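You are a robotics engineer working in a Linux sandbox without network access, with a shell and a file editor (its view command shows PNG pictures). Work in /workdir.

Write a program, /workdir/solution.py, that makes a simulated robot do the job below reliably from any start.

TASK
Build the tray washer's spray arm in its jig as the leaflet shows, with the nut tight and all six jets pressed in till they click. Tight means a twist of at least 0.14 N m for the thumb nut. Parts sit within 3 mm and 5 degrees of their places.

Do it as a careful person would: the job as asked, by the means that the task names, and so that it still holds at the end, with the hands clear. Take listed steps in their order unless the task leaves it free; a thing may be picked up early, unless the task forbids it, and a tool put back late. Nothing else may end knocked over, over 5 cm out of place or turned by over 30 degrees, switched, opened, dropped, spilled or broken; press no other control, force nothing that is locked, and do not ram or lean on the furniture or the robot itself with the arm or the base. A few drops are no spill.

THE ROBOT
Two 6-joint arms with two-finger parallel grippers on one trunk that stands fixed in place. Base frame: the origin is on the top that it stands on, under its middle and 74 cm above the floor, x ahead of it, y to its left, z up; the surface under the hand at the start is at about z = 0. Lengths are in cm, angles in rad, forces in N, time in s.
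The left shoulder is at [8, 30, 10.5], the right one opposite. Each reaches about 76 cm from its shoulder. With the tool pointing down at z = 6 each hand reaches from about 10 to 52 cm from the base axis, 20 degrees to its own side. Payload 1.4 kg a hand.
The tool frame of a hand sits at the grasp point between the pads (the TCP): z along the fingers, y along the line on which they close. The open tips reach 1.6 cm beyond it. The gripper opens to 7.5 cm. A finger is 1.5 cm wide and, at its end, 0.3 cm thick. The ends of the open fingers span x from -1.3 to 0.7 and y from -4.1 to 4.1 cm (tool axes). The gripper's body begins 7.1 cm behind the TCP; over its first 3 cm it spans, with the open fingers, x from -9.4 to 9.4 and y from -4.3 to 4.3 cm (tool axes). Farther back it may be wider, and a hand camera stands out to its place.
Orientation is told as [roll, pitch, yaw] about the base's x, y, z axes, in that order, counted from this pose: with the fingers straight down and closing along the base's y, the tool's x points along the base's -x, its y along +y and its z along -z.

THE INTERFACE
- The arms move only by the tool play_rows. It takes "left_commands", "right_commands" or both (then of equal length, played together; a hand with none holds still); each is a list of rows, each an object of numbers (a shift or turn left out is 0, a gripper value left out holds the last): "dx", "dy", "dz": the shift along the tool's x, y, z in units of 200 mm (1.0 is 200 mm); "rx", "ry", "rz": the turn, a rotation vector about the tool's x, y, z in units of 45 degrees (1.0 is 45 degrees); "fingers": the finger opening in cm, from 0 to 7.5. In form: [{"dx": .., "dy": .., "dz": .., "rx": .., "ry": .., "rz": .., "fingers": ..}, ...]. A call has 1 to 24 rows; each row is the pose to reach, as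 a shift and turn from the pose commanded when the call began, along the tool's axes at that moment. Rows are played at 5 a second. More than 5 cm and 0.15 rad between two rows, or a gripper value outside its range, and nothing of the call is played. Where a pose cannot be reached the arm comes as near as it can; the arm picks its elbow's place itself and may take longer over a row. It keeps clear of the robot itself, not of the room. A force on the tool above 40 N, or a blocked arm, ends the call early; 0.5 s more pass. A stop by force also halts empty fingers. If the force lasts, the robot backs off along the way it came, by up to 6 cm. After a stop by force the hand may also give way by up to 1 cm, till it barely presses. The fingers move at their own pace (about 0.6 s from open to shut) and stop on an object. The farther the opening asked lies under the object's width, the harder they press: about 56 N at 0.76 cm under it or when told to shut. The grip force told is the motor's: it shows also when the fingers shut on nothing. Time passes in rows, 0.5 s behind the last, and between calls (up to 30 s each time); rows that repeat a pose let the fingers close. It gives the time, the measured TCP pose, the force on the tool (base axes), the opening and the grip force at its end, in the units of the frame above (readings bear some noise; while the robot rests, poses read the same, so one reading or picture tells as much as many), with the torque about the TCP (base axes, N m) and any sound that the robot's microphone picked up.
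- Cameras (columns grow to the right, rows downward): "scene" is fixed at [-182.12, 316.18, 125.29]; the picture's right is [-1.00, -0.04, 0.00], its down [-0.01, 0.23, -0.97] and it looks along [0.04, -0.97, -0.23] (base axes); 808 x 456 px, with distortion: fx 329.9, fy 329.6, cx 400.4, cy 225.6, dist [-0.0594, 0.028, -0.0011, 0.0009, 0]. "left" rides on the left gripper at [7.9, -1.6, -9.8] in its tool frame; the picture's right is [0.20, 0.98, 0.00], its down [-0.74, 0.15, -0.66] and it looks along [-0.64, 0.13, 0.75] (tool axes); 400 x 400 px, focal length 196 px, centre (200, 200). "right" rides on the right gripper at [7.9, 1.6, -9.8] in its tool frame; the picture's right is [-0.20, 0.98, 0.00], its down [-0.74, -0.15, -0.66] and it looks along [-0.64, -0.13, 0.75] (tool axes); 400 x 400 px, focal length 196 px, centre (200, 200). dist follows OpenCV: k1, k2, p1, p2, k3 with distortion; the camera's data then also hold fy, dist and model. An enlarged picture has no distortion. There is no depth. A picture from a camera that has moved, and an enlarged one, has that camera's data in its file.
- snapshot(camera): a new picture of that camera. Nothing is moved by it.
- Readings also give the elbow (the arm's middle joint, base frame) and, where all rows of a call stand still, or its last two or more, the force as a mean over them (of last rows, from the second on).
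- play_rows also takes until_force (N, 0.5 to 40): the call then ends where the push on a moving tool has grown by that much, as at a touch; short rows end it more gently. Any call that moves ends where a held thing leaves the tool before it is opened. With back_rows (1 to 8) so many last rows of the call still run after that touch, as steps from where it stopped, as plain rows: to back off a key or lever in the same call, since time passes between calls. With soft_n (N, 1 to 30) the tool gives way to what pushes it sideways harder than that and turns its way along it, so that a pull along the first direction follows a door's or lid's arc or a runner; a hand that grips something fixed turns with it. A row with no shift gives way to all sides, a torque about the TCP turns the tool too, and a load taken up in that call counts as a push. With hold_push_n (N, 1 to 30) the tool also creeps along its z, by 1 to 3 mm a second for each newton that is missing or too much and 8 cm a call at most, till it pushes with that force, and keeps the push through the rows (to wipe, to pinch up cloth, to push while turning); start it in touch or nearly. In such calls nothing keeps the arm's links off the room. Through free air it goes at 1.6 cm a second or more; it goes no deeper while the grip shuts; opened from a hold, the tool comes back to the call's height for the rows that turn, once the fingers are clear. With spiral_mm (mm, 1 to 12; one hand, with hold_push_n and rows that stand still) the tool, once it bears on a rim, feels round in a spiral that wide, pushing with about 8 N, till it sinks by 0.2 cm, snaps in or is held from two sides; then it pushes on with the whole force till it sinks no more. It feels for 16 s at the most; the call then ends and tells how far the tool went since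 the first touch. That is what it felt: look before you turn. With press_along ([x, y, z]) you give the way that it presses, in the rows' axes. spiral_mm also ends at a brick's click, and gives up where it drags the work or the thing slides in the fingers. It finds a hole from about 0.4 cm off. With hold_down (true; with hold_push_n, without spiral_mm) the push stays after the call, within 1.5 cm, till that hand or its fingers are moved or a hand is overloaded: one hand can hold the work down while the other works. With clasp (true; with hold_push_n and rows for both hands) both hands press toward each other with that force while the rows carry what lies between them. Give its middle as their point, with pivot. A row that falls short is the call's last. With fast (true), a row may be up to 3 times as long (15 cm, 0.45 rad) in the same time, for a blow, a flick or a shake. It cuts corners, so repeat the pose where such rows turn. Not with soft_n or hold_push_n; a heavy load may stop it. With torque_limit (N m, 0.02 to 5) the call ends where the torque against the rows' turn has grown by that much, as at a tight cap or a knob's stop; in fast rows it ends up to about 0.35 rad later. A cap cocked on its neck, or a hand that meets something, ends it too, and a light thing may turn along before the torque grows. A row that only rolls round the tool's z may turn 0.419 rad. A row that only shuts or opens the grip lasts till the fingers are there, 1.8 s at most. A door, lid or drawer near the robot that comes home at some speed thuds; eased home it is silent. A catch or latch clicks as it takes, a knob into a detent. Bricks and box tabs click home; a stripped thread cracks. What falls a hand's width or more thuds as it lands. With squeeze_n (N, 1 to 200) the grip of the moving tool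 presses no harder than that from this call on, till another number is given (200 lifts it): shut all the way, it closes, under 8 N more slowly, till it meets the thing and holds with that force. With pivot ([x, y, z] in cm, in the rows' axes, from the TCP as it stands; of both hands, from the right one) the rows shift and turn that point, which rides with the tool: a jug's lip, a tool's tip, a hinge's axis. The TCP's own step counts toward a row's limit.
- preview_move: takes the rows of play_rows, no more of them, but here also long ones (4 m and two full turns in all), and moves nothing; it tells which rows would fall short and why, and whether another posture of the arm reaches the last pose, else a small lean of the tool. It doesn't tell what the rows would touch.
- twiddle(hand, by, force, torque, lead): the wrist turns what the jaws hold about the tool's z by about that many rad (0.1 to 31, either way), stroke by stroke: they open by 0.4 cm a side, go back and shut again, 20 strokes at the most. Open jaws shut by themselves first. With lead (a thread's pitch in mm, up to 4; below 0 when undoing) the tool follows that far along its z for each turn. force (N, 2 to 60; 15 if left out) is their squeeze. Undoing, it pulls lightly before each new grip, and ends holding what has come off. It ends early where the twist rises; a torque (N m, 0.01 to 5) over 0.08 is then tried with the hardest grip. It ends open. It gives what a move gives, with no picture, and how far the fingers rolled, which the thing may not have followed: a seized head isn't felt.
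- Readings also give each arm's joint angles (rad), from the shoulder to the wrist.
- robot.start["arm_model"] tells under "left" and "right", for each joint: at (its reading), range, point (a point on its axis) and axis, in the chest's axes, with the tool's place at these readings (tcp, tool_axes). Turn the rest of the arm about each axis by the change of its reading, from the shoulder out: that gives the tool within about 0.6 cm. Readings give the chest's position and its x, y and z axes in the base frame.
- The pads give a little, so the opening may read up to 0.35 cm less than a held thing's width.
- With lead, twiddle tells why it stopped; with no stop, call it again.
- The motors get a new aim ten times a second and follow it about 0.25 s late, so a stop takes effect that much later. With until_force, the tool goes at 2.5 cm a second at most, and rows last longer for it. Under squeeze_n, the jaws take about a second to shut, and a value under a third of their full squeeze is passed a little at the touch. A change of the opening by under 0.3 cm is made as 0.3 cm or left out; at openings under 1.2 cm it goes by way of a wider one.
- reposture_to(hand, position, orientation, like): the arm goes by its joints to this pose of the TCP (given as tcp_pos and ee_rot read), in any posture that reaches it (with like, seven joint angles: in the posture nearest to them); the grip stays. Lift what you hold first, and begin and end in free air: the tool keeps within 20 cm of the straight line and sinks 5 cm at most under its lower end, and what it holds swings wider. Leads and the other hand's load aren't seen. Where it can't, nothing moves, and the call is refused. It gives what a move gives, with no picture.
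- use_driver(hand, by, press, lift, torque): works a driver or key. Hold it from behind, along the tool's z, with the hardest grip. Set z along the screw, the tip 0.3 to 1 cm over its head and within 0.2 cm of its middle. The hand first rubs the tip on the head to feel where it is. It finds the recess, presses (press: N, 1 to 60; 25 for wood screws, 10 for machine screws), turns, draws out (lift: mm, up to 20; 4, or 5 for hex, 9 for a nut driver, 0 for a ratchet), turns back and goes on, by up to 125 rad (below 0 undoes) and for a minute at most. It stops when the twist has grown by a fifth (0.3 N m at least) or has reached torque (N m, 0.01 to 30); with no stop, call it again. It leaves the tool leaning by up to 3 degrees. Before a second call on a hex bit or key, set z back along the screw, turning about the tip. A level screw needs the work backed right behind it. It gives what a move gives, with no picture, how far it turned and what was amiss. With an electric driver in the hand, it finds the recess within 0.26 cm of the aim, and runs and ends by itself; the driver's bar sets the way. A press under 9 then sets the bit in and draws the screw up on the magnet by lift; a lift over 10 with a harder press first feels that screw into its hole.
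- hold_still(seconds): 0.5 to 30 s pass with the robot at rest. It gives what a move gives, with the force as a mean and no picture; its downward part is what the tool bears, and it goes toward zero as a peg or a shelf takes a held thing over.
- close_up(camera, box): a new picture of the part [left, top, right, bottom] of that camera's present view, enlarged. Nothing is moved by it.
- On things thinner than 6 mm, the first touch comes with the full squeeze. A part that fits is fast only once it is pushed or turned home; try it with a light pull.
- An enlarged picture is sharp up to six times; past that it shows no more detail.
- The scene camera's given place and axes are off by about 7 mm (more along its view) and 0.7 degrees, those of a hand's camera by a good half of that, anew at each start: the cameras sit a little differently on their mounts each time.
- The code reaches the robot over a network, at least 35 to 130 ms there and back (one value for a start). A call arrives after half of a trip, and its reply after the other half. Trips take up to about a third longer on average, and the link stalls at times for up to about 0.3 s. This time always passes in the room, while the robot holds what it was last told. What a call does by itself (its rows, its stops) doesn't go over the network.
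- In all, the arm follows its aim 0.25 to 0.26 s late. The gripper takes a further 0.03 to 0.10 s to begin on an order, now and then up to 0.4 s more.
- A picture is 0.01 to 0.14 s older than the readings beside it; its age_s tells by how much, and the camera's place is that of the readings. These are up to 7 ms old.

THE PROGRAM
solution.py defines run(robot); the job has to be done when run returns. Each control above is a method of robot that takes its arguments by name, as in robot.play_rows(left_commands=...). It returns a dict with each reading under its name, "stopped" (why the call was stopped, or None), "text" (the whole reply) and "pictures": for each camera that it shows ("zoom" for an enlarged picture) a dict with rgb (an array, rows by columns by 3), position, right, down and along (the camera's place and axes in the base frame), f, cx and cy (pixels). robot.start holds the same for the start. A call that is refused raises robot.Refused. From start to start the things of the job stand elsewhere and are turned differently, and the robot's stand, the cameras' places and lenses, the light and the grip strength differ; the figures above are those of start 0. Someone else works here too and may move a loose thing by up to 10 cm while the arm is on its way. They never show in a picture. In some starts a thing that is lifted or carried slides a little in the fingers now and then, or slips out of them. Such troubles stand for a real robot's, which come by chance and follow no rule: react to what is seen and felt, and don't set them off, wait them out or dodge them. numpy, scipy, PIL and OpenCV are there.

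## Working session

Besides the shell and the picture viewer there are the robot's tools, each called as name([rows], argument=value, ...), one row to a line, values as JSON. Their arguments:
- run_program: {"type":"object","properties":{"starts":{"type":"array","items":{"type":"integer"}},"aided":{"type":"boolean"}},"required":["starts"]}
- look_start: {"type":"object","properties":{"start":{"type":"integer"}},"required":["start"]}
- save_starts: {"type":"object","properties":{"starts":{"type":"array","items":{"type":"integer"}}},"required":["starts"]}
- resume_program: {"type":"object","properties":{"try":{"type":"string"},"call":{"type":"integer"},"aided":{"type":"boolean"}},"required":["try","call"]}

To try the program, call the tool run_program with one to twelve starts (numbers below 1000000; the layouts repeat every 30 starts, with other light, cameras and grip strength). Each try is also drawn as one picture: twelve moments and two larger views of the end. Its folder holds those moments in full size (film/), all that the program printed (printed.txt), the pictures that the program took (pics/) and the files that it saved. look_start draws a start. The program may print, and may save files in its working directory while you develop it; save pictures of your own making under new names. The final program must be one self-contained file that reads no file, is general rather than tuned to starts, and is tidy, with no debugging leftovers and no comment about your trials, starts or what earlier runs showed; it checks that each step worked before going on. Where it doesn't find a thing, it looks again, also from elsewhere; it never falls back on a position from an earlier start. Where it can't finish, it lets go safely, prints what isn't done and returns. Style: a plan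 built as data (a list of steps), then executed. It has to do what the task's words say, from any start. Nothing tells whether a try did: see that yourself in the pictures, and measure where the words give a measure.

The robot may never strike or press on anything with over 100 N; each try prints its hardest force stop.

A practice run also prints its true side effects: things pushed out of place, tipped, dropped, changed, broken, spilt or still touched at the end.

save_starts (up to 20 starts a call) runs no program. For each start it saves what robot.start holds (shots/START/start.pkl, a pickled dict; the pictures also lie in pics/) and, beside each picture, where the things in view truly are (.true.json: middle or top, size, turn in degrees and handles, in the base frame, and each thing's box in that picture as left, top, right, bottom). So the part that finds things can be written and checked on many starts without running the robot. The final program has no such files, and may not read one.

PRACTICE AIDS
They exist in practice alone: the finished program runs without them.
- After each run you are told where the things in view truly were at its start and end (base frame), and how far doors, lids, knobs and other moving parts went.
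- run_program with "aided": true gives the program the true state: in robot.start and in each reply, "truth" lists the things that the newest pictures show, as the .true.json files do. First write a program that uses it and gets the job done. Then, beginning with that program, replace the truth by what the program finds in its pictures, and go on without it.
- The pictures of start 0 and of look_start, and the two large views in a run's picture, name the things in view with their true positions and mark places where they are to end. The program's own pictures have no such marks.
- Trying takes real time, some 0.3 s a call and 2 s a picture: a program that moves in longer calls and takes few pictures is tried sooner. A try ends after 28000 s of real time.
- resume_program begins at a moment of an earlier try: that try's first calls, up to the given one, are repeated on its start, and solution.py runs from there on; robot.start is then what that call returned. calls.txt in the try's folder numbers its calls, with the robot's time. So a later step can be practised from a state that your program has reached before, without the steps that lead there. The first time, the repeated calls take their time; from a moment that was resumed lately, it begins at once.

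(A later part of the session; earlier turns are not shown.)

```bash
cd /workdir && cat src/i_job.py src/g_moving.py
```

```text
# ------------------------------------------------------------------------------------------------
# The job
# ------------------------------------------------------------------------------------------------

class Fitter(Hands):
    """The steps of the job.  Each makes one attempt and tells whether the step is done."""

    def __init__(self, robot):
        super().__init__(robot)
        self.target, self.fumbles = None, 0

    def find_things(self):
        def known():
            return all(map(self.scene.one, PATTERNS)) and not self.scene.missing()

        if self.scene.table is None:
            self.first_survey()
        else:
            self.survey(known)
        return known() or (self.surveys > 0 and all(map(self.scene.one, ("jig", "tube"))))

    def clear_jig(self):
        """Lays aside the parts that lie where the arm is to be built, or against other parts."""
        def leans(thing):
            if not thing.inspected:
                return scene.neighbour(thing, 1.0)
            return thing.corners[:, 2].min() > 0.6 or thing.kind in JETS and scene.neighbour(thing, 0.2)

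        scene = self.scene
        return not self.make_room(None, lambda thing: scene.off_site(thing) < 0 or leans(thing))

    def fit(self, kind):
        """Puts one part of a kind into its seat."""
        if self.make_room(kind, lambda thing: thing.kind != kind and self.scene.off_site(thing) < -0.5):
            return False
        parts = [thing for thing in self.scene.every(kind) if thing.seat is None]
        if not parts:
            self.search(kind)
            return False
        thing = self.target = min(parts, key=lambda part: (
            not part.hand, part.setbacks, part is not self.target, not part.inspected))
        seats = self.planner.first_seats(thing, seats_for(self.scene, kind))
        if not thing.hand and not thing.inspected:
            self.inspect(thing)
        if thing.kind != kind or not (thing.hand or self.take(thing, seats)):
            return False
        cost, seat, angle = self.planner.best_seat(thing.hand, thing, seats)
        if np.isinf(cost):
            self.fumbles = 2
            raise Trouble(f"the {kind} cannot be fitted as it is held")
        self.insert(thing.hand, thing, seat, angle)
        return True

    def tighten(self, kind):
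        self.target = self.scene.one(kind)
        if not self.screw(self.target):
            raise Trouble(f"the {kind} jams above its seat")
        return True

    def rest(self):
        self.free_hands()
        for arm in self.arms:
            self.park(arm)
        return True

    def take(self, thing, seats):
        """Picks a thing up.  Tells whether it is held for one of the seats; else it has been laid
        where it can be taken better."""
        move = self.planner.plan(thing, seats)
        if move.arm is None:
            self.scene.blame_neighbour(thing, 3.0)
            raise Trouble(f"no hand can take the {thing.kind}")
        self.fumbles = 0
        self.pick(move.arm, thing, move.grasp)
        if move.spot is not None:
            self.lay_down(move.arm, thing, move.spot)
        return move.spot is None

    def make_room(self, wanted, bars):
        """Works on what comes before fitting a wanted kind: finding a part that was lost, and laying
        aside those that bar the work or another part.  Tells whether there was anything to do."""
        things = [thing for thing in self.scene.loose()
                  if (thing.in_the_way or bars(thing)) and thing.setbacks < 4]
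        if self.free_hands(None if things else wanted):
            return True
        if self.target and self.target not in self.scene.things:
            self.search(self.target.kind)
            return True
        if things:
            thing = self.target = max(things, key=lambda t: (t.in_the_way, t.inspected, t.middle[2]))
            if thing.inspected:
                self.take(thing, ())
            else:
                self.inspect(thing)
        return bool(things)

    def free_hands(self, wanted=None):
        """Lays down what the hands hold, unless it is of the wanted kind and held well; tells
        whether there was anything."""
        held = [thing for thing in self.scene.things if thing.hand
                and not (thing.kind == wanted and thing.grasp.square and self.fumbles < 2)]
        for thing in held:
            seats = seats_for(self.scene, wanted) if thing.kind == wanted else ()
            move = self.planner.detour(thing, [(0, thing.hand, thing.grasp)],
                                       self.planner.homeward(thing, seats))
            if move.arm is None:
                raise Trouble(f"there is no place for the {thing.kind}")
            self.lay_down(thing.hand, thing, move.spot)
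        return bool(held)

    def search(self, kind):
        """Looks for a part: round the place where one was lost, among the things of its colour,
        and all over the table."""
        def found():
            return len(self.scene.every(kind)) >= wanted

        wanted = min(len(self.scene.every(kind)) + 1, COUNTS.get(kind, 1))
        lost, self.target = self.target, None
        if lost and lost not in self.scene.things:
            arm, tool = self.planner.viewpoint(lost, distances=(15, 19))
            if arm:
                self.travel(arm, tool, 7.5)
                self.scene.review([self.snap(arm)])
        for thing in self.scene.loose():
            if not (found() or thing.inspected) and COLOURS.get(thing.kind) == COLOURS.get(kind):
                self.inspect(thing)
        if not found():
            self.survey(found)

    def recover(self):
        """Takes the hands clear after a failed attempt, and notes what they have lost."""
        self.fumbles += 1
        if self.target:
            self.target.setbacks += 1
            self.scene.fallen.add(self.target.kind)
        for arm in self.arms:
            thing = self.load(arm)
            if arm.way_out is not None and thing:
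                self.ease(arm)
            if thing and arm.gap < EMPTY:
                thing.pass_to(None)
                thing.put(spot_at(*thing.middle[:2], 0) @ RESTS[thing.kind][0], ROUGHLY)
                self.scene.things.remove(thing)
            elif not thing and arm.grip > 5:
                self.set_fingers(arm, arm.gap + 1.0, squeeze_n=FULL_GRIP)
            if arm.way_out is not None:
                way_out, arm.way_out = arm.way_out, None
                self.glide(arm, arm.pose_at(way_out), 0.5, rounds=3)


Step = collections.namedtuple("Step", "words action arguments attempts")

PLAN = [
    Step("find the jig and the parts", Fitter.find_things, (), 4),
    Step("clear the jig", Fitter.clear_jig, (), 40),
    Step("set the axle into the jig's pocket", Fitter.fit, ("axle",), 16),
    Step("put the bearing ring over the axle", Fitter.fit, ("ring",), 16),
    Step("lay the spray tube over the axle", Fitter.fit, ("tube",), 16),
    Step("put the thumb nut on", Fitter.fit, ("nut",), 16),
    Step("tighten the thumb nut", Fitter.tighten, ("nut",), 4),
    *[Step("push an end stopper in", Fitter.fit, ("stopper",), 16)] * COUNTS["stopper"],
    *[Step("press a blue jet in", Fitter.fit, ("blue jet",), 16)] * COUNTS["blue jet"],
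    *[Step("press a red jet in", Fitter.fit, ("red jet",), 16)] * COUNTS["red jet"],
    Step("take the hands clear", Fitter.rest, (), 3),
]


def carry_out(fitter, step):
    """Makes attempts at a step; gives None when it is done, else the last trouble."""
    trouble, shaken = "it took too many attempts", False
    for _ in range(step.attempts):
        try:
            if shaken:
                shaken = False
                fitter.recover()
            if step.action(fitter, *step.arguments):
                return None
        except (Trouble, fitter.robot.Refused, ArithmeticError, ValueError, cv2.error) as error:
            say("# TROUBLE", step.words, repr(error))
            trouble, shaken = str(error), True
    return trouble


def run(robot):
    execute(Fitter(robot), PLAN)


def execute(fitter, plan):
    for number, step in enumerate(plan):
        mark(number, step)
        trouble = carry_out(fitter, step)
        if trouble:
            print(f"Stopped, as {trouble}. Not done:", "; ".join(left.words for left in plan[number:]))
            carry_out(fitter, Step("back off", lambda fitter: fitter.recover() or True, (), 2))
            carry_out(fitter, PLAN[-1])
            return
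    for kind in fitter.unsure:
        print(f"A {kind} is in its hole, but it may not be all the way home.")
    print("All parts are fitted." if fitter.unsure else "The spray arm is built.")


# ------------------------------------------------------------------------------------------------
# Moving and looking
# ------------------------------------------------------------------------------------------------

class Trouble(Exception):
    """An attempt has failed; the job may go on with another one."""


# Poses of the survey: reach, bearing (inward from the arm's foot), height, lean of the tool.
SURVEY = [(20, -0.3, 15, 0), (20, 0.3, 15, 0), (20, 0.85, 15, 0), (20, 1.35, 15, 0),
          (26, 1.1, 22, -0.4), (26, 0.55, 22, -0.4), (26, 0, 22, -0.4), (26, -0.55, 22, -0.4),
          (26, -1.1, 22, -0.4), (20, -1.4, 15, 0), (20, -0.85, 15, 0)]
PARKED = SURVEY[-1]


class Body:
    """The robot with what it knows: moves the arms and takes pictures."""

    def __init__(self, robot):
        self.robot, self.scene = robot, Scene(robot.start)
        self.planner, self.arms = Planner(self.scene), self.scene.arms
        self.heard, self.surveys, self.unsure = "", 0, []

    def call(self, control, **arguments):
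        reply = getattr(self.robot, control)(**arguments)
        if "left_tcp_pos" in reply:
            for arm in self.arms:
                arm.note(reply)
                arm.wander(arm.joints)
        self.heard += "".join(line for line in reply["text"].splitlines() if line.startswith("heard"))
        return reply

    def load(self, arm):
        return next((thing for thing in self.scene.things if thing.hand is arm), None)

    def play(self, arm, postures, gap=None, rest=1, start=None, **options):
        """Moves the motors' aim as from a posture, the present one if none is given, through some
        others; gives the reason if the arm was stopped."""
        start = arm.joints if start is None else start
        poses, origin = list(arm.chain.forward(np.array(postures))), arm.chain.forward(start)
        poses += poses[-1:] * rest
        arm.aim, short = arm.aim + postures[-1] - start, False
        for first in range(0, len(poses), 22):
            chunk = poses[first - short:first + 22]
            steps = [six(inv(origin) @ T) / np.repeat([20, PI / 4], 3) for T in chunk]
            rows = [dict(zip(("dx", "dy", "dz", "rx", "ry", "rz"), step.tolist())) for step in steps]
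            if gap is not None:
                rows = [dict(row, fingers=float(np.clip(gap, 0, 7.5))) for row in rows]
            reply = self.call("play_rows", **{arm.name + "_commands": rows}, **options)
            if reply["stopped"]:
                arm.aim = arm.joints
                return reply["stopped"]
            short |= "out of reach" in reply["text"]
            origin = arm.chain.forward(arm.joints) if short else chunk[-1]
        if short:
            arm.aim = arm.joints + arm.chain.lead(arm.joints, -arm.force)
        return None

    def bear(self, arm, aim):
        """Sets the motors' aim, which leads the arm while it pushes."""
        return self.play(arm, rows_along(arm.chain, [arm.aim, aim], 2.0), start=arm.aim)

    def ease(self, arm):
        """Takes the push off the tool."""
        for _ in range(3):
            if abs((arm.aim - arm.joints) * Chain.STIFFNESS).max() > 70:
                self.bear(arm, arm.joints)

    def set_fingers(self, arm, gap, **options):
        self.play(arm, [arm.joints], gap, rest=2, **options)

    def step_to(self, arm, target, stride=1.5, **options):
        """One straight move of the tool toward a true pose."""
        here = arm.pose
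        way = six(inv(here) @ target)
        count = int(max(norm(way[:3]) / stride, norm(way[3:]) / 0.1)) + 1
        postures = arm.joints_for(np.array([between(here, target, (k + 1) / count)
                                            for k in range(count)]))
        if arm.chain.room(postures).min() < -0.3:
            raise Trouble("a pose is out of reach")
        play, base = arm.play, arm.joints[0]
        for posture in postures:
            if abs(posture[0] - base - play) > 0.0006:
                play = -np.sign(posture[0] - base - play) * arm.PLAY
            base = posture[0] = posture[0] - play
        return self.play(arm, postures, **options)

    def glide(self, arm, target, within=0.1, rounds=5, **options):
        """Moves the tool straight to a true pose, and makes up for where it falls short."""
        for _ in range(rounds):
            miss = six(inv(arm.pose) @ target)
            if norm(miss[:3]) < within and norm(miss[3:]) < 0.005 + within / 10:
                break
            stopped = self.step_to(arm, target, **options)
            if stopped:
                return stopped
        arm.aim = arm.joints
        return None

    def travel(self, arm, target, gap=None, within=0.4):
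        """Takes the tool to a true pose round all that is in the way, the other arm parked."""
        self.park(next(other for other in self.arms if other is not arm))
        self.swing_to(arm, arm.joints_for(target), gap)
        if self.glide(arm, target, within, rounds=2):
            raise Trouble("the arm has met something")

    def swing_to(self, arm, goal, gap=None):
        if np.isnan(goal).any():
            raise Trouble("a pose is out of reach")
        path = self.planner.route(arm, goal, max(arm.gap, gap or 0), self.load(arm))
        if path is None:
            raise Trouble("there is no free way for the arm")
        if self.play(arm, path, gap):
            raise Trouble("the arm was stopped on its way")

    def survey_posture(self, arm, reach, bearing, height, lean):
        return arm.chain.inverse(shift(*arm.foot[:2, 3], height) @ turn(-Z * arm.side * bearing)
                                 @ shift(reach) @ DOWN @ turn(Y * lean))

    def park(self, arm):
        goal = self.survey_posture(arm, *PARKED)
        if abs(goal - arm.joints).max() > 0.2:
            self.swing_to(arm, goal)

    def snap(self, arm):
        return Picture(arm, self.call("snapshot", camera=arm.name)["pictures"][arm.name])

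    def zoom(self, arm, points, border=0.8):
        """An enlarged picture of some points in the base frame, with a border round them."""
        view = arm.view
        points = carry(inv(arm.pose @ arm.mount.value), points)
        pixels = view.project(points)
        low, high = pixels.min(0), pixels.max(0)
        size = np.clip(max(high - low) + 2 * border * view.f / max(points[:, 2].mean(), 5),
                       view.size / 5.5, view.size)
        corner = np.clip((low + high - size) / 2, 0, view.size - size)
        box = [int(value) for value in (*corner, *(corner.astype(int) + int(size)))]
        return Picture(arm, self.call("close_up", camera=arm.name, box=box)["pictures"]["zoom"])

    def calibrate_camera(self, arm):
        """Finds where a camera truly sits from its view of the fingers at two openings."""
        for gap in (3.0, 7.5):
            self.set_fingers(arm, gap)
            self.set_fingers(arm, gap)
            ends = carry(arm.pose, [(0, side * gap / 2, z) for side in (-1, 1) for z in (TIP, -4)])
            self.scene.measure_fingers(self.zoom(arm, ends, 1.2))

    def first_survey(self):
        """Looks over the whole table with both hands, to learn the arms' errors and find the things."""
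        scene, pictures = self.scene, []
        for arm in self.arms:
            for place in SURVEY:
                goal = self.survey_posture(arm, *place)
                self.play(arm, rows_along(arm.chain, [arm.joints, goal], 4), 7.5)
                if place is SURVEY[0]:
                    self.calibrate_camera(arm)
                pictures.append(self.snap(arm))
        pictures += [arm.view for arm in self.arms]
        calibrate_joints(scene.belief, self.arms, pictures)
        for arm, foot in zip(self.arms, scene.every("foot")):
            foot.value = shift(*arm.stand.value[:2, 3])
        scene.find_large(pictures)
        scene.find_small(pictures, scene.missing())

    def survey(self, enough):
        """Looks over the table again, each time from other places, till enough() has been found."""
        self.surveys += 1
        farther, aside = ((0, 0), (7, 0.25), (-3, -0.25))[self.surveys % 3]
        for arm in self.arms:
            self.park(next(other for other in self.arms if other is not arm))
            pictures = []
            for reach, bearing, height, lean in SURVEY:
                goal = self.survey_posture(arm, reach + farther, bearing + aside, height, lean)
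                if np.min(self.scene.clearance(arm, goal[None], 7.5)) > 1.5:
                    self.swing_to(arm, goal, 7.5)
                    pictures.append(self.snap(arm))
            self.scene.review(pictures)
            for kind in COLOURS:
                if COLOURS[kind] not in HUES and not self.scene.one(kind):
                    self.scene.find_on_tops(pictures, kind)
            if enough():
                return
```

```bash
cd /workdir && cat src/b_models.py src/d_pictures.py
```

```text
# ------------------------------------------------------------------------------------------------
# The things of the job and the gripper
# ------------------------------------------------------------------------------------------------

LYING = turn(Y * PI / 2)            # takes a body about z to one about x
PLATE, SEAT, TUBE_SIDE, TUBE_END = 1.2, 3.8, 2.6, 18.0
HOLES = {"blue jet": (-10.5, -5.5, 5.5, 10.5), "red jet": (-16.2, 16.2)}
JETS = {"blue jet": dict(tip=0.3, stem=0.44, length=0.9, radius=0.955, body=1.3, cap=0.56),
        "red jet": dict(tip=0.435, stem=0.575, length=1.8, radius=1.1, body=1.3, cap=0.69)}
JET_HEIGHT = 1.8                    # from a jet's shoulder to its top
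PLUG, HEAD = 3.3, 1.5               # lengths of a stopper's two parts
TIP = 1.35                          # the fingers' ends on the tool's z
PAD = np.array([-0.05, 0, TIP - 0.55])          # the point of the pads that a grasp aims with


def jet_shape(tip, stem, length, radius, body, cap):
    return Shape([lathe((tip, -length), (stem, 0.19 - length), (stem, 0), (radius, 0),
                        (radius, body), (cap, JET_HEIGHT), corners=24)],
                 [(circle(0.21, z=JET_HEIGHT, corners=12), Z)], blunt=0.75)


def stopper_shape():
    sections = [(0.905, 1.27, -HEAD), (0.905, 1.27, 0), (0.94, 0.955, 0), (0.94, 0.955, PLUG - 0.3),
                (0.79, 0.78, PLUG)]
    body = stack(*[(-h, h, -w, w, z) for h, w, z in sections])
    return Shape([carry(LYING, body)], [(circle(0.66, x=1.88, z=0.94), Z)])


def tube_shape(upright=True):
    half = TUBE_SIDE / 2
    holes = [(0, 0.85)] + [(x, JETS[k]["stem"] + 0.035) for k in HOLES for x in HOLES[k]]
    holes = [(circle(r, x=x, z=TUBE_SIDE, corners=24), 0.3) for x, r in holes if upright]
    bore = block(1.98, 1.98, 0, 1)[0]
    rims = [(carry(shift(end * TUBE_END, 0, half) @ LYING, bore), end * X) for end in (-1, 1)]
    return Shape([block(2 * TUBE_END, TUBE_SIDE, 0, TUBE_SIDE)], rims, holes, step=0.25,
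                 visible=lambda x, y, z: z > (0.2 if upright else -1), shiny=True, glancing=(-0.06, 0.17))


def axle_shape(lowest):
    shaft = lathe((0.8, 1.34), (0.8, 5.0), (0.645, 5.3), (0.395, 5.3), (0.395, 6.62), (0.295, 6.8),
                  corners=24)
    return Shape([block(3.54, 3.54, 0, 1.34), shaft], visible=lambda x, y, z: z > lowest, shiny=True)


def jig_shape():
    wall = stack((1.86, 2.45, -1.845, 1.845, PLATE), (1.86, 2.45, -1.845, 1.845, 1.81),
                 (2.11, 2.45, -1.845, 1.845, 2.19))
    seat = stack((12.8, 13.97, -1.37, 1.37, PLATE), (12.8, 13.97, -1.37, 1.37, SEAT - 0.02))
    ear = stack((12.8, 13.97, 1.37, 2.05, PLATE), (12.8, 13.97, 1.37, 2.05, 4.71),
                (12.8, 13.97, 1.775, 2.05, 5.31))
    end = [seat, ear, ear * [1, -1, 1], block(2.28, 2.35, 0, 0.42, x=15.95)]
    bodies = [block(29.61, 7.87, 0, PLATE)] + [carry(turn(Z * k * PI / 2), wall) for k in range(4)]
    bodies += [carry(turn(Z * k * PI), body) for k in range(2) for body in end]
    return Shape(bodies, step=0.25, visible=lambda x, y, z: z > 0.2)


# Sections of a finger: way back from its end, x of both edges, y of the pad at both, thickness.
FINGER = np.array([(0.0, 0.7, -0.52, 0, 0, 0.285), (2.725, 0.71, -2.83, 0.04, 0.07, 0.77),
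                   (5.1, 0.75, -4.97, 0.1, 0.235, 1.73), (7.04, 0.88, -9.3, 0.35, 0.67, 2.4),
                   (8.05, 0.88, -9.3, 0.35, 0.67, 2.4)])


@functools.lru_cache(maxsize=64)
def gripper_shape(gap):
    """Both fingers at an opening."""
    finger = np.array([[(far, pad_far, -back), (near, pad, -back), (near, outer, -back),
                        (far, outer, -back)] for back, near, far, pad, pad_far, outer in FINGER])
    finger += [0, gap / 2, TIP]
    return Shape([finger, finger * [1, -1, 1]], step=0.25, visible=lambda x, y, z: z > -6.3)


def gripper_points(camera):
    """Points on the shut gripper, the way each moves as it opens, and the spare room it needs."""
    finger = []
    for back in (0, 0.35, 0.8, 1.3, 2, 2.7, 3.5, 4.3, 5.1, 6, 7):
        near, far, pad, _, outer = (np.interp(back, FINGER[:, 0], column) for column in FINGER.T[1:])
        finger += [(x, y, TIP - back) for x in np.linspace(far, near, 3 + int(back))
                   for y in (pad, outer)]
    finger = np.array(finger)
    palm = [(x, y, z) for x in np.linspace(-9.4, 1.3, 7) for y in np.linspace(-5.6, 5.6, 7)
            for z in (-6.6, -10.0) if z > -7 or abs(y) > 5 or abs(x + 4.05) > 5]
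    lens = carry(camera, list(itertools.product((-1.4, 0, 1.4), (-1.4, 0, 1.4), (-2.2, 0.3))))
    rest = np.vstack([palm, circle(4, -4.4, 0, -13, 12), lens])
    points = np.vstack([finger, finger * [1, -1, 1], rest])
    opening = np.repeat([Y / 2, -Y / 2, 0 * Y], [len(finger), len(finger), len(rest)], axis=0)
    return points, opening, 0.03 * (TIP - points[:, 2])


PALM = Shape([stack((-9.4, 1.3, -5.6, 5.6, -11.0), (-9.4, 1.3, -5.6, 5.6, -6.6))], step=1.0)
SITE = Shape([block(43, 8.6, -1, 9)], step=4.0)     # the room that the work in the jig takes

SHAPES = {
    "jig": jig_shape(),
    "tube": tube_shape(),
    "axle": axle_shape(0.2),
    "ring": Shape([lathe((1.64, 0), (1.7, 0.06), (1.7, 1.14), (1.64, 1.2))],
                  [(circle(0.85, z=1.2), Z)]),
    "nut": Shape([lathe((0.87, 0), (0.87, 0.53), (1.52, 0.53), (1.52, 1.52), (1.45, 1.6))],
                 [(circle(0.437, z=1.6, corners=16), Z)]),
    "stopper": stopper_shape(),
    "holder": Shape([block(15.2, 10, 0, 2.4)], step=0.4),
    "leaflet": Shape([stack((-9.65, 9.65, -21, 21, 0), (5.3, 5.9, -21, 21, 26.5))], step=1.0,
                     visible=lambda x, y, z: x < -9.5 + 0.565 * z),
    "pole": Shape([lathe((5.8, 0), (5.8, 4.5), corners=16), lathe((4.5, 4.5), (4.5, 45), corners=8)],
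                  step=1.0),
    "foot": Shape([block(7.6, 20.4, 0, 2.1), lathe((4.6, 2.1), (4.6, 15), corners=8)], step=1.0),
    "guard": Shape([block(4.2, 18, -2, 4.8), lathe((4.5, -2), (4.5, 15.5), corners=12) + 0.5 * X],
                   step=4.0),       # round a foot: the robot does not let a hand in there
    **{kind: jet_shape(**size) for kind, size in JETS.items()},
}
ROLLED_TUBE = tube_shape(upright=False)
FITTED = {"axle": axle_shape(1.4)}  # shapes of which less shows once they are in their seat
COLOURS = {"axle": "yellow", "stopper": "yellow", "blue jet": "blue", "red jet": "red",
           "ring": "white", "nut": "black"}
HUES = ("red", "blue", "yellow")    # the colours that stand out against everything
COUNTS = {"axle": 1, "ring": 1, "nut": 1, "stopper": 2, "blue jet": 4, "red jet": 2}
ROUND = ("ring", "nut", *JETS)      # the same at any turn about their z


def toppled(kind, rotation):
    """The pose of a thing that lies on the table, turned so, with its middle over the origin."""
    x, y, _ = carry(rotation, SHAPES[kind].middle)
    return shift(-x, -y, -carry(rotation, SHAPES[kind].corners)[:, 2].min()) @ rotation


# The ways in which a thing can lie: first the usual one, then those that a fall may leave it in.
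RESTS = {kind: [np.eye(4)] for kind in SHAPES}
RESTS["stopper"] = [shift(z=0.94)]
RESTS.update({kind: [shift(-0.6, 0, size["radius"]) @ LYING] for kind, size in JETS.items()})
for _kind, _turns in {
        "axle": [turn(Y * 1.83), turn(Y * 1.35)], "ring": [LYING], "nut": [LYING, turn(Y * PI)],
        "stopper": [turn(Y * 0.1) @ turn(X * PI / 2), turn(Y * 0.1) @ turn(-X * PI / 2),
                    turn(X * PI), inv(LYING)],
        "tube": [turn(X * PI / 2), turn(-X * PI / 2), turn(X * PI)],
        **{kind: [turn(Y * PI), turn(Y * 2.245)] for kind in JETS}}.items():
    RESTS[_kind] += [toppled(_kind, rotation) for rotation in _turns]


def spot_at(x, y, yaw, z=0.0):
    return shift(x, y, z) @ turn(Z * yaw)


def off_rest(kind, place):
    """The least turn that makes a thing lie in its usual way."""
    up, usual = place[2, :3], RESTS[kind][0][2, :3]
    if kind in ROUND:
        return abs(np.arccos(np.clip(up[2], -1, 1)) - np.arccos(usual[2]))
    return np.arccos(np.clip(up @ usual, -1, 1))


# ------------------------------------------------------------------------------------------------
# Pictures, and fitting shapes to their edges
# ------------------------------------------------------------------------------------------------

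def belongs(tones, colour):
    """How far tones (log brightness, log red to green, log blue to green) are of a colour."""
    red, blue = tones[..., 1], tones[..., 2]
    if colour == "red":
        return ramp(red, 0.3, 0.6) * ramp(blue + 0.5 * red, -0.1, 0.2)
    if colour == "blue":
        return ramp(blue, 0.18, 0.36)
    if colour == "yellow":
        return ramp(-blue - 0.5 * abs(red), 0.15, 0.4)
    return ramp(red, -0.24, -0.12)


def sample(image, pixels):
    pixels = pixels.astype(np.float32)
    flat = pixels.reshape(len(pixels), -1, 2)
    found = cv2.remap(image, flat, None, cv2.INTER_LINEAR, borderMode=cv2.BORDER_REPLICATE)
    return found.reshape(pixels.shape[:-1] + image.shape[2:])


class Picture:
    """A picture of a hand's camera, with the arm's state at that moment."""

    def __init__(self, arm, data):
        self.arm, self.joints, self.gap, self.play = arm, arm.joints, arm.gap, arm.play
        self.rgb, self.f = np.ascontiguousarray(data["rgb"]), data["f"]
        self.centre, self.size = np.array([data["cx"], data["cy"]]) - 0.5, len(self.rgb)
        self.levels, self.enlarged = {}, self.f > 0.6 * self.size

    @property
    def camera(self):
        return self.arm.pose_at(self.joints, self.play) @ self.arm.mount.value

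    def tones(self, level):
        if level not in self.levels:
            logs = np.log(cv2.GaussianBlur(self.rgb.astype(np.float32), (0, 0), 0.65 * level) + 8)
            red, green, blue = cv2.split(logs)
            tones = cv2.merge([(red + green + blue) / 3, red - green, blue - green])
            self.levels[level] = tones - self.arm.cast
        return self.levels[level]

    def table_tones(self):
        tones = self.tones(2)[:self.size // 2].reshape(-1, 3)
        table = (tones[:, 1] < -0.15) & (abs(tones[:, 2]) < 0.2)
        return np.median(tones[table] if table.any() else tones, axis=0)

    def finger_tones(self):
        return np.median(self.tones(2)[self.cover(self.gripper()[:1])], axis=0)

    def shows(self, colour):
        """For each pixel, how far it is of a colour.  From close by, black may shine as bright as
        the table."""
        share = belongs(self.tones(1), colour)
        if colour in ("white", "black"):
            brighter = self.tones(1)[..., 0] - self.table_tones()[0]
            black = (0.35, -0.15) if self.enlarged else (-0.2, -0.45)
            share = share * ramp(brighter, *(black if colour == "black" else (0.2, 0.45)))
            for other in HUES:
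                share = share * (1 - belongs(self.tones(1), other))
        return share

    def project(self, points):
        """Pixels of points in the camera's frame."""
        return points[..., :2] / np.maximum(points[..., 2:], 0.5) * self.f + self.centre

    def rays(self, pixels):
        return np.c_[(pixels - self.centre) / self.f, np.ones(len(pixels))]

    def ground(self, pixel, height):
        """The point at this height that a pixel shows."""
        camera = self.camera
        ray = camera[:3, :3] @ self.rays(pixel[None])[0]
        return camera[:3, 3] + ray * (height - camera[2, 3]) / min(ray[2], -0.05)

    def inside(self, pixels, margin=0):
        return (pixels.min(-1) >= margin) & (pixels.max(-1) <= self.size - 1 - margin)

    def gripper(self):
        """The gripper's shapes with their poses in the camera's frame."""
        T = inv(self.arm.mount.value)
        return [(gripper_shape(self.gap), T), (PALM, T)]

    def cover(self, shapes, grow=0):
        """The pixels that these (shape, pose in the camera's frame) cover."""
        mask = np.zeros((self.size, self.size), np.uint8)
        for shape, T in shapes:
            for solid in shape.solids:
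                corners = carry(T, solid)
                if corners[:, 2].max() > 1:
                    hull = cv2.convexHull(np.round(self.project(corners)).astype(np.int32))
                    cv2.fillConvexPoly(mask, hull, 1)
        return cv2.dilate(mask, np.ones((2 * grow + 1,) * 2)) > 0

    def best_overlap(self, signs, shape, T, reach):
        """The greatest sum of signs under a shape's outline, and the shift that gives it."""
        cover, reach = self.cover([(shape, T)]).astype(np.uint8), int(reach) + 1
        x, y, width, height = cv2.boundingRect(cover)
        if width == 0:
            return 0.0, np.zeros(2)
        window = np.pad(signs, reach)[y:y + height + 2 * reach, x:x + width + 2 * reach]
        sums = cv2.matchTemplate(window, cover[y:y + height, x:x + width].astype(np.float32),
                                 cv2.TM_CCORR)
        _, best, _, step = cv2.minMaxLoc(sums)
        return best, np.array(step, float) - reach

    def room(self):
        """The pixels that show the room and not the gripper."""
        mask = ~self.cover(self.gripper(), 5)
        mask[max(0, int(self.centre[1] + 0.53 * self.f)):] = False
        return mask


class Edges:
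    """The edges of a shape that should show in a picture, at one pose in the camera's frame."""

    def __init__(self, picture, shape, colour, T, blockers):
        self.picture, self.colour = picture, colour
        index, outline = shape.seen_from(inv(T)[:3, 3])
        points = carry(T, shape.points[index])
        keep = picture.inside(picture.project(points), 3) & (points[:, 2] > 2)
        for other, place in blockers:
            back = inv(place)
            keep[keep] = ~other.hides(carry(back, points[keep]), back[:3, 3], 0.06)
        self.index, self.outline, self.points = index[keep], outline[keep], points[keep]
        self.place(shape, T)

    def place(self, shape, T):
        picture, index, R = self.picture, self.index, T[:3, :3]
        points = self.points = carry(T, shape.points[index])
        self.pixels, self.scale = picture.project(points), picture.f / points[:, 2]
        slope = np.concatenate([np.tile(np.eye(2), (len(index), 1, 1)),
                                -points[:, :2, None] / points[:, 2:, None]], axis=2)
        slope = self.scale[:, None, None] * slope @ R
        along = (slope @ shape.tangents[index, :, None])[..., 0]
        normals = unit(along[:, ::-1] * [-1, 1])
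        out = np.sum(normals * (slope @ shape.outward[index, :, None])[..., 0], axis=1)
        self.normals = normals * np.where(out < 0, -1, 1)[:, None]
        self.lengths = shape.lengths[index] * norm(along, axis=1)
        self.motion = np.concatenate([slope, np.cross(shape.points[index, None], slope)], axis=2)
        self.slopes = (self.normals[:, None] @ self.motion)[:, 0]
        self.weights = np.minimum(self.lengths / 8, 1) * np.where(self.outline, 1, 0.6)

    def fitness(self, level, pixels, inner, outer, some=slice(None)):
        """How well the tones on both sides of some pixels suit the shape's colour."""
        fitness = belongs(inner, self.colour)
        if self.colour in HUES:
            inward = (-0.2 * self.scale[:, None] * self.normals)[some, None]
            deeper = belongs(sample(self.picture.tones(level), pixels + inward), self.colour)
            fitness = np.maximum(fitness, deeper) * (1 - 0.85 * belongs(outer, self.colour))
        return np.where(self.outline[some, None], 0.15 + 0.85 * fitness, 0.7)

    def sweep(self, doubt):
        """Tries poses along the three main ways of the doubt; gives the best step, its level of
        detail, and steps along the other ways that matter."""
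        root = np.linalg.cholesky(doubt + 1e-10 * np.eye(6))
        moves = self.slopes @ root
        spread, ways = np.linalg.eigh(moves.T * self.weights @ moves / self.weights.sum())
        spread, ways = np.sqrt(abs(spread[::-1])), ways[:, ::-1]
        for level in (1, 2, 4, 8):
            counts = np.round(2.5 * spread[:3] / level)
            if np.prod(2 * counts + 1) < 2500 and spread[3] < 2 * level:
                break
        counts = np.minimum(counts, (20, 15, 3))
        grid = np.array(list(itertools.product(*[np.arange(-n, n + 1) for n in counts])))
        grid = grid * np.maximum(level / spread[:3], 2.5 / (counts + 1))
        steps = grid @ (root @ ways[:, :3]).T
        some = slice(None, None, 1 + len(self.index) // 130)
        pixels = self.pixels[some, None] + steps @ self.motion[some].transpose(0, 2, 1)
        across = 1.3 * level * self.normals[some, None]
        inner, outer = (sample(self.picture.tones(level), pixels + s * across) for s in (-1, 1))
        strength = np.tanh(norm(inner - outer, axis=-1) / 0.3)
        strength *= self.fitness(level, pixels, inner, outer, some)
        weights = self.weights[some] / self.weights[some].sum()
        scores = weights @ strength - 0.008 * np.sum(grid ** 2, axis=1)
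        return steps[scores.argmax()], level, 1.6 * (root @ ways).T[2:][spread[2:] > 0.8]

    def search(self, level, reach=4):
        """For each point, the way along its normal to the likeliest edge, and a weight."""
        steps = np.arange(-reach - 2, reach + 3)
        line = self.pixels[:, None] + level * steps[:, None] * self.normals[:, None]
        aside = 1.5 * level * self.normals[:, None, ::-1] * [-1, 1]
        tones = sum(sample(self.picture.tones(level), line + s * aside) for s in (-1, 0, 1)) / 3
        change = norm(tones[:, 2:] - tones[:, :-2], axis=-1)
        before, here, after = change[:, :-2], change[:, 1:-1], change[:, 2:]
        strength = np.tanh(here / 0.2) * (here >= before) * (here > after) * (here > 0.035)
        strength *= self.fitness(level, line[:, 2:-2], tones[:, :-4], tones[:, 4:])
        best = (strength * np.exp(-1.2 * (steps[2:-2] / reach) ** 2)).argmax(1)
        before, here, after, strength = (a[np.arange(len(best)), best]
                                         for a in (before, here, after, strength))
        between_pixels = 0.5 * (before - after) / np.minimum(before - 2 * here + after, -1e-6)
        return level * (best - reach + np.clip(between_pixels, -0.5, 0.5)), strength


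class Fit:
    """A shape fitted to a picture, starting from a pose in the camera's frame and its covariance.

    quality is the share of the expected edges that was found, evidence their length in pixels."""

    def __init__(self, picture, shape, colour, prior, doubt, blockers, start=np.zeros(6)):
        self.pose, self.quality, self.evidence, self.strain = prior @ nudge(start), 0.0, 0.0, 0.0
        edges = Edges(picture, shape, colour, self.pose, blockers)
        self.expected = edges.lengths.sum()
        if self.expected < 30:
            return
        step, first, self.untried = edges.sweep(doubt)
        self.pose = self.pose @ nudge(step)
        stiffness = inv(doubt + 1e-10 * np.eye(6))
        for level in [k for k in (8, 4, 2) if k <= max(first, 2)] + [1, 1]:
            edges = Edges(picture, shape, colour, self.pose, blockers)
            if edges.lengths.sum() < 30:
                return
            for reach in (4, 3):
                ways, strength = edges.search(level, reach)
                J, step, astray = edges.slopes, np.zeros(6), six(inv(prior) @ self.pose)
                for width in (4, 2, 1.2):
                    misses = ways - J @ step
                    weights = strength * edges.weights / (0.5 * level) ** 2
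                    weights = weights / (1 + (misses / (width * level)) ** 2) ** 2
                    self.information = J.T * weights @ J
                    step = np.linalg.solve(self.information + stiffness,
                                           J.T @ (weights * ways) - stiffness @ astray)
                self.pose = self.pose @ nudge(step)
                edges.place(shape, self.pose)
        misses = ways - J @ step
        self.pull = J.T @ (weights * misses)
        found = ramp(strength, 0.1, 0.4) / (1 + (misses / (0.8 + 0.02 * edges.scale)) ** 4)
        self.quality = found @ edges.weights / edges.weights.sum()
        self.evidence = found @ edges.lengths
        self.strain = (astray + step) @ stiffness @ (astray + step)
        self.size = norm(edges.points.std(0))
        self.sight = inv(self.pose) @ np.r_[edges.points.mean(0), 1], inv(self.pose)[:3, 3]

    @classmethod
    def best(cls, *problem):
        """The best of the fits that start from the prior and from poses round it."""
        fits = [cls(*problem)]
        if fits[0].quality:
            fits += [cls(*problem, sign * step) for step in fits[0].untried for sign in (-1, 1)]
        return max(fits, key=lambda fit: fit.quality - 0.001 * fit.strain)

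    def residuals(self):
        """A function of the true pose that is zero if the fit is right, with the model's errors
        allowed for."""
        middle, eye = self.sight[0][:3], self.sight[1]
        ray = (middle - eye) * 0.02 / (1.5 + self.size)
        floor = np.diag([0.015 ** 2] * 3 + [(0.001 + 0.01 / self.size) ** 2] * 3)
        floor[:3, :3] += np.outer(ray, ray)
        lever = np.eye(6)
        lever[:3, 3:] = np.cross(np.eye(3), middle)
        soften = inv(np.eye(6) + self.information @ lever @ floor @ lever.T)
        values, vectors = np.linalg.eigh(soften @ self.information)
        values = np.sqrt(np.maximum(values, 1e-6))
        aim, back = vectors.T @ soften @ self.pull / values, inv(self.pose)
        return lambda T: values * (vectors.T @ six(back @ T)) - aim
```

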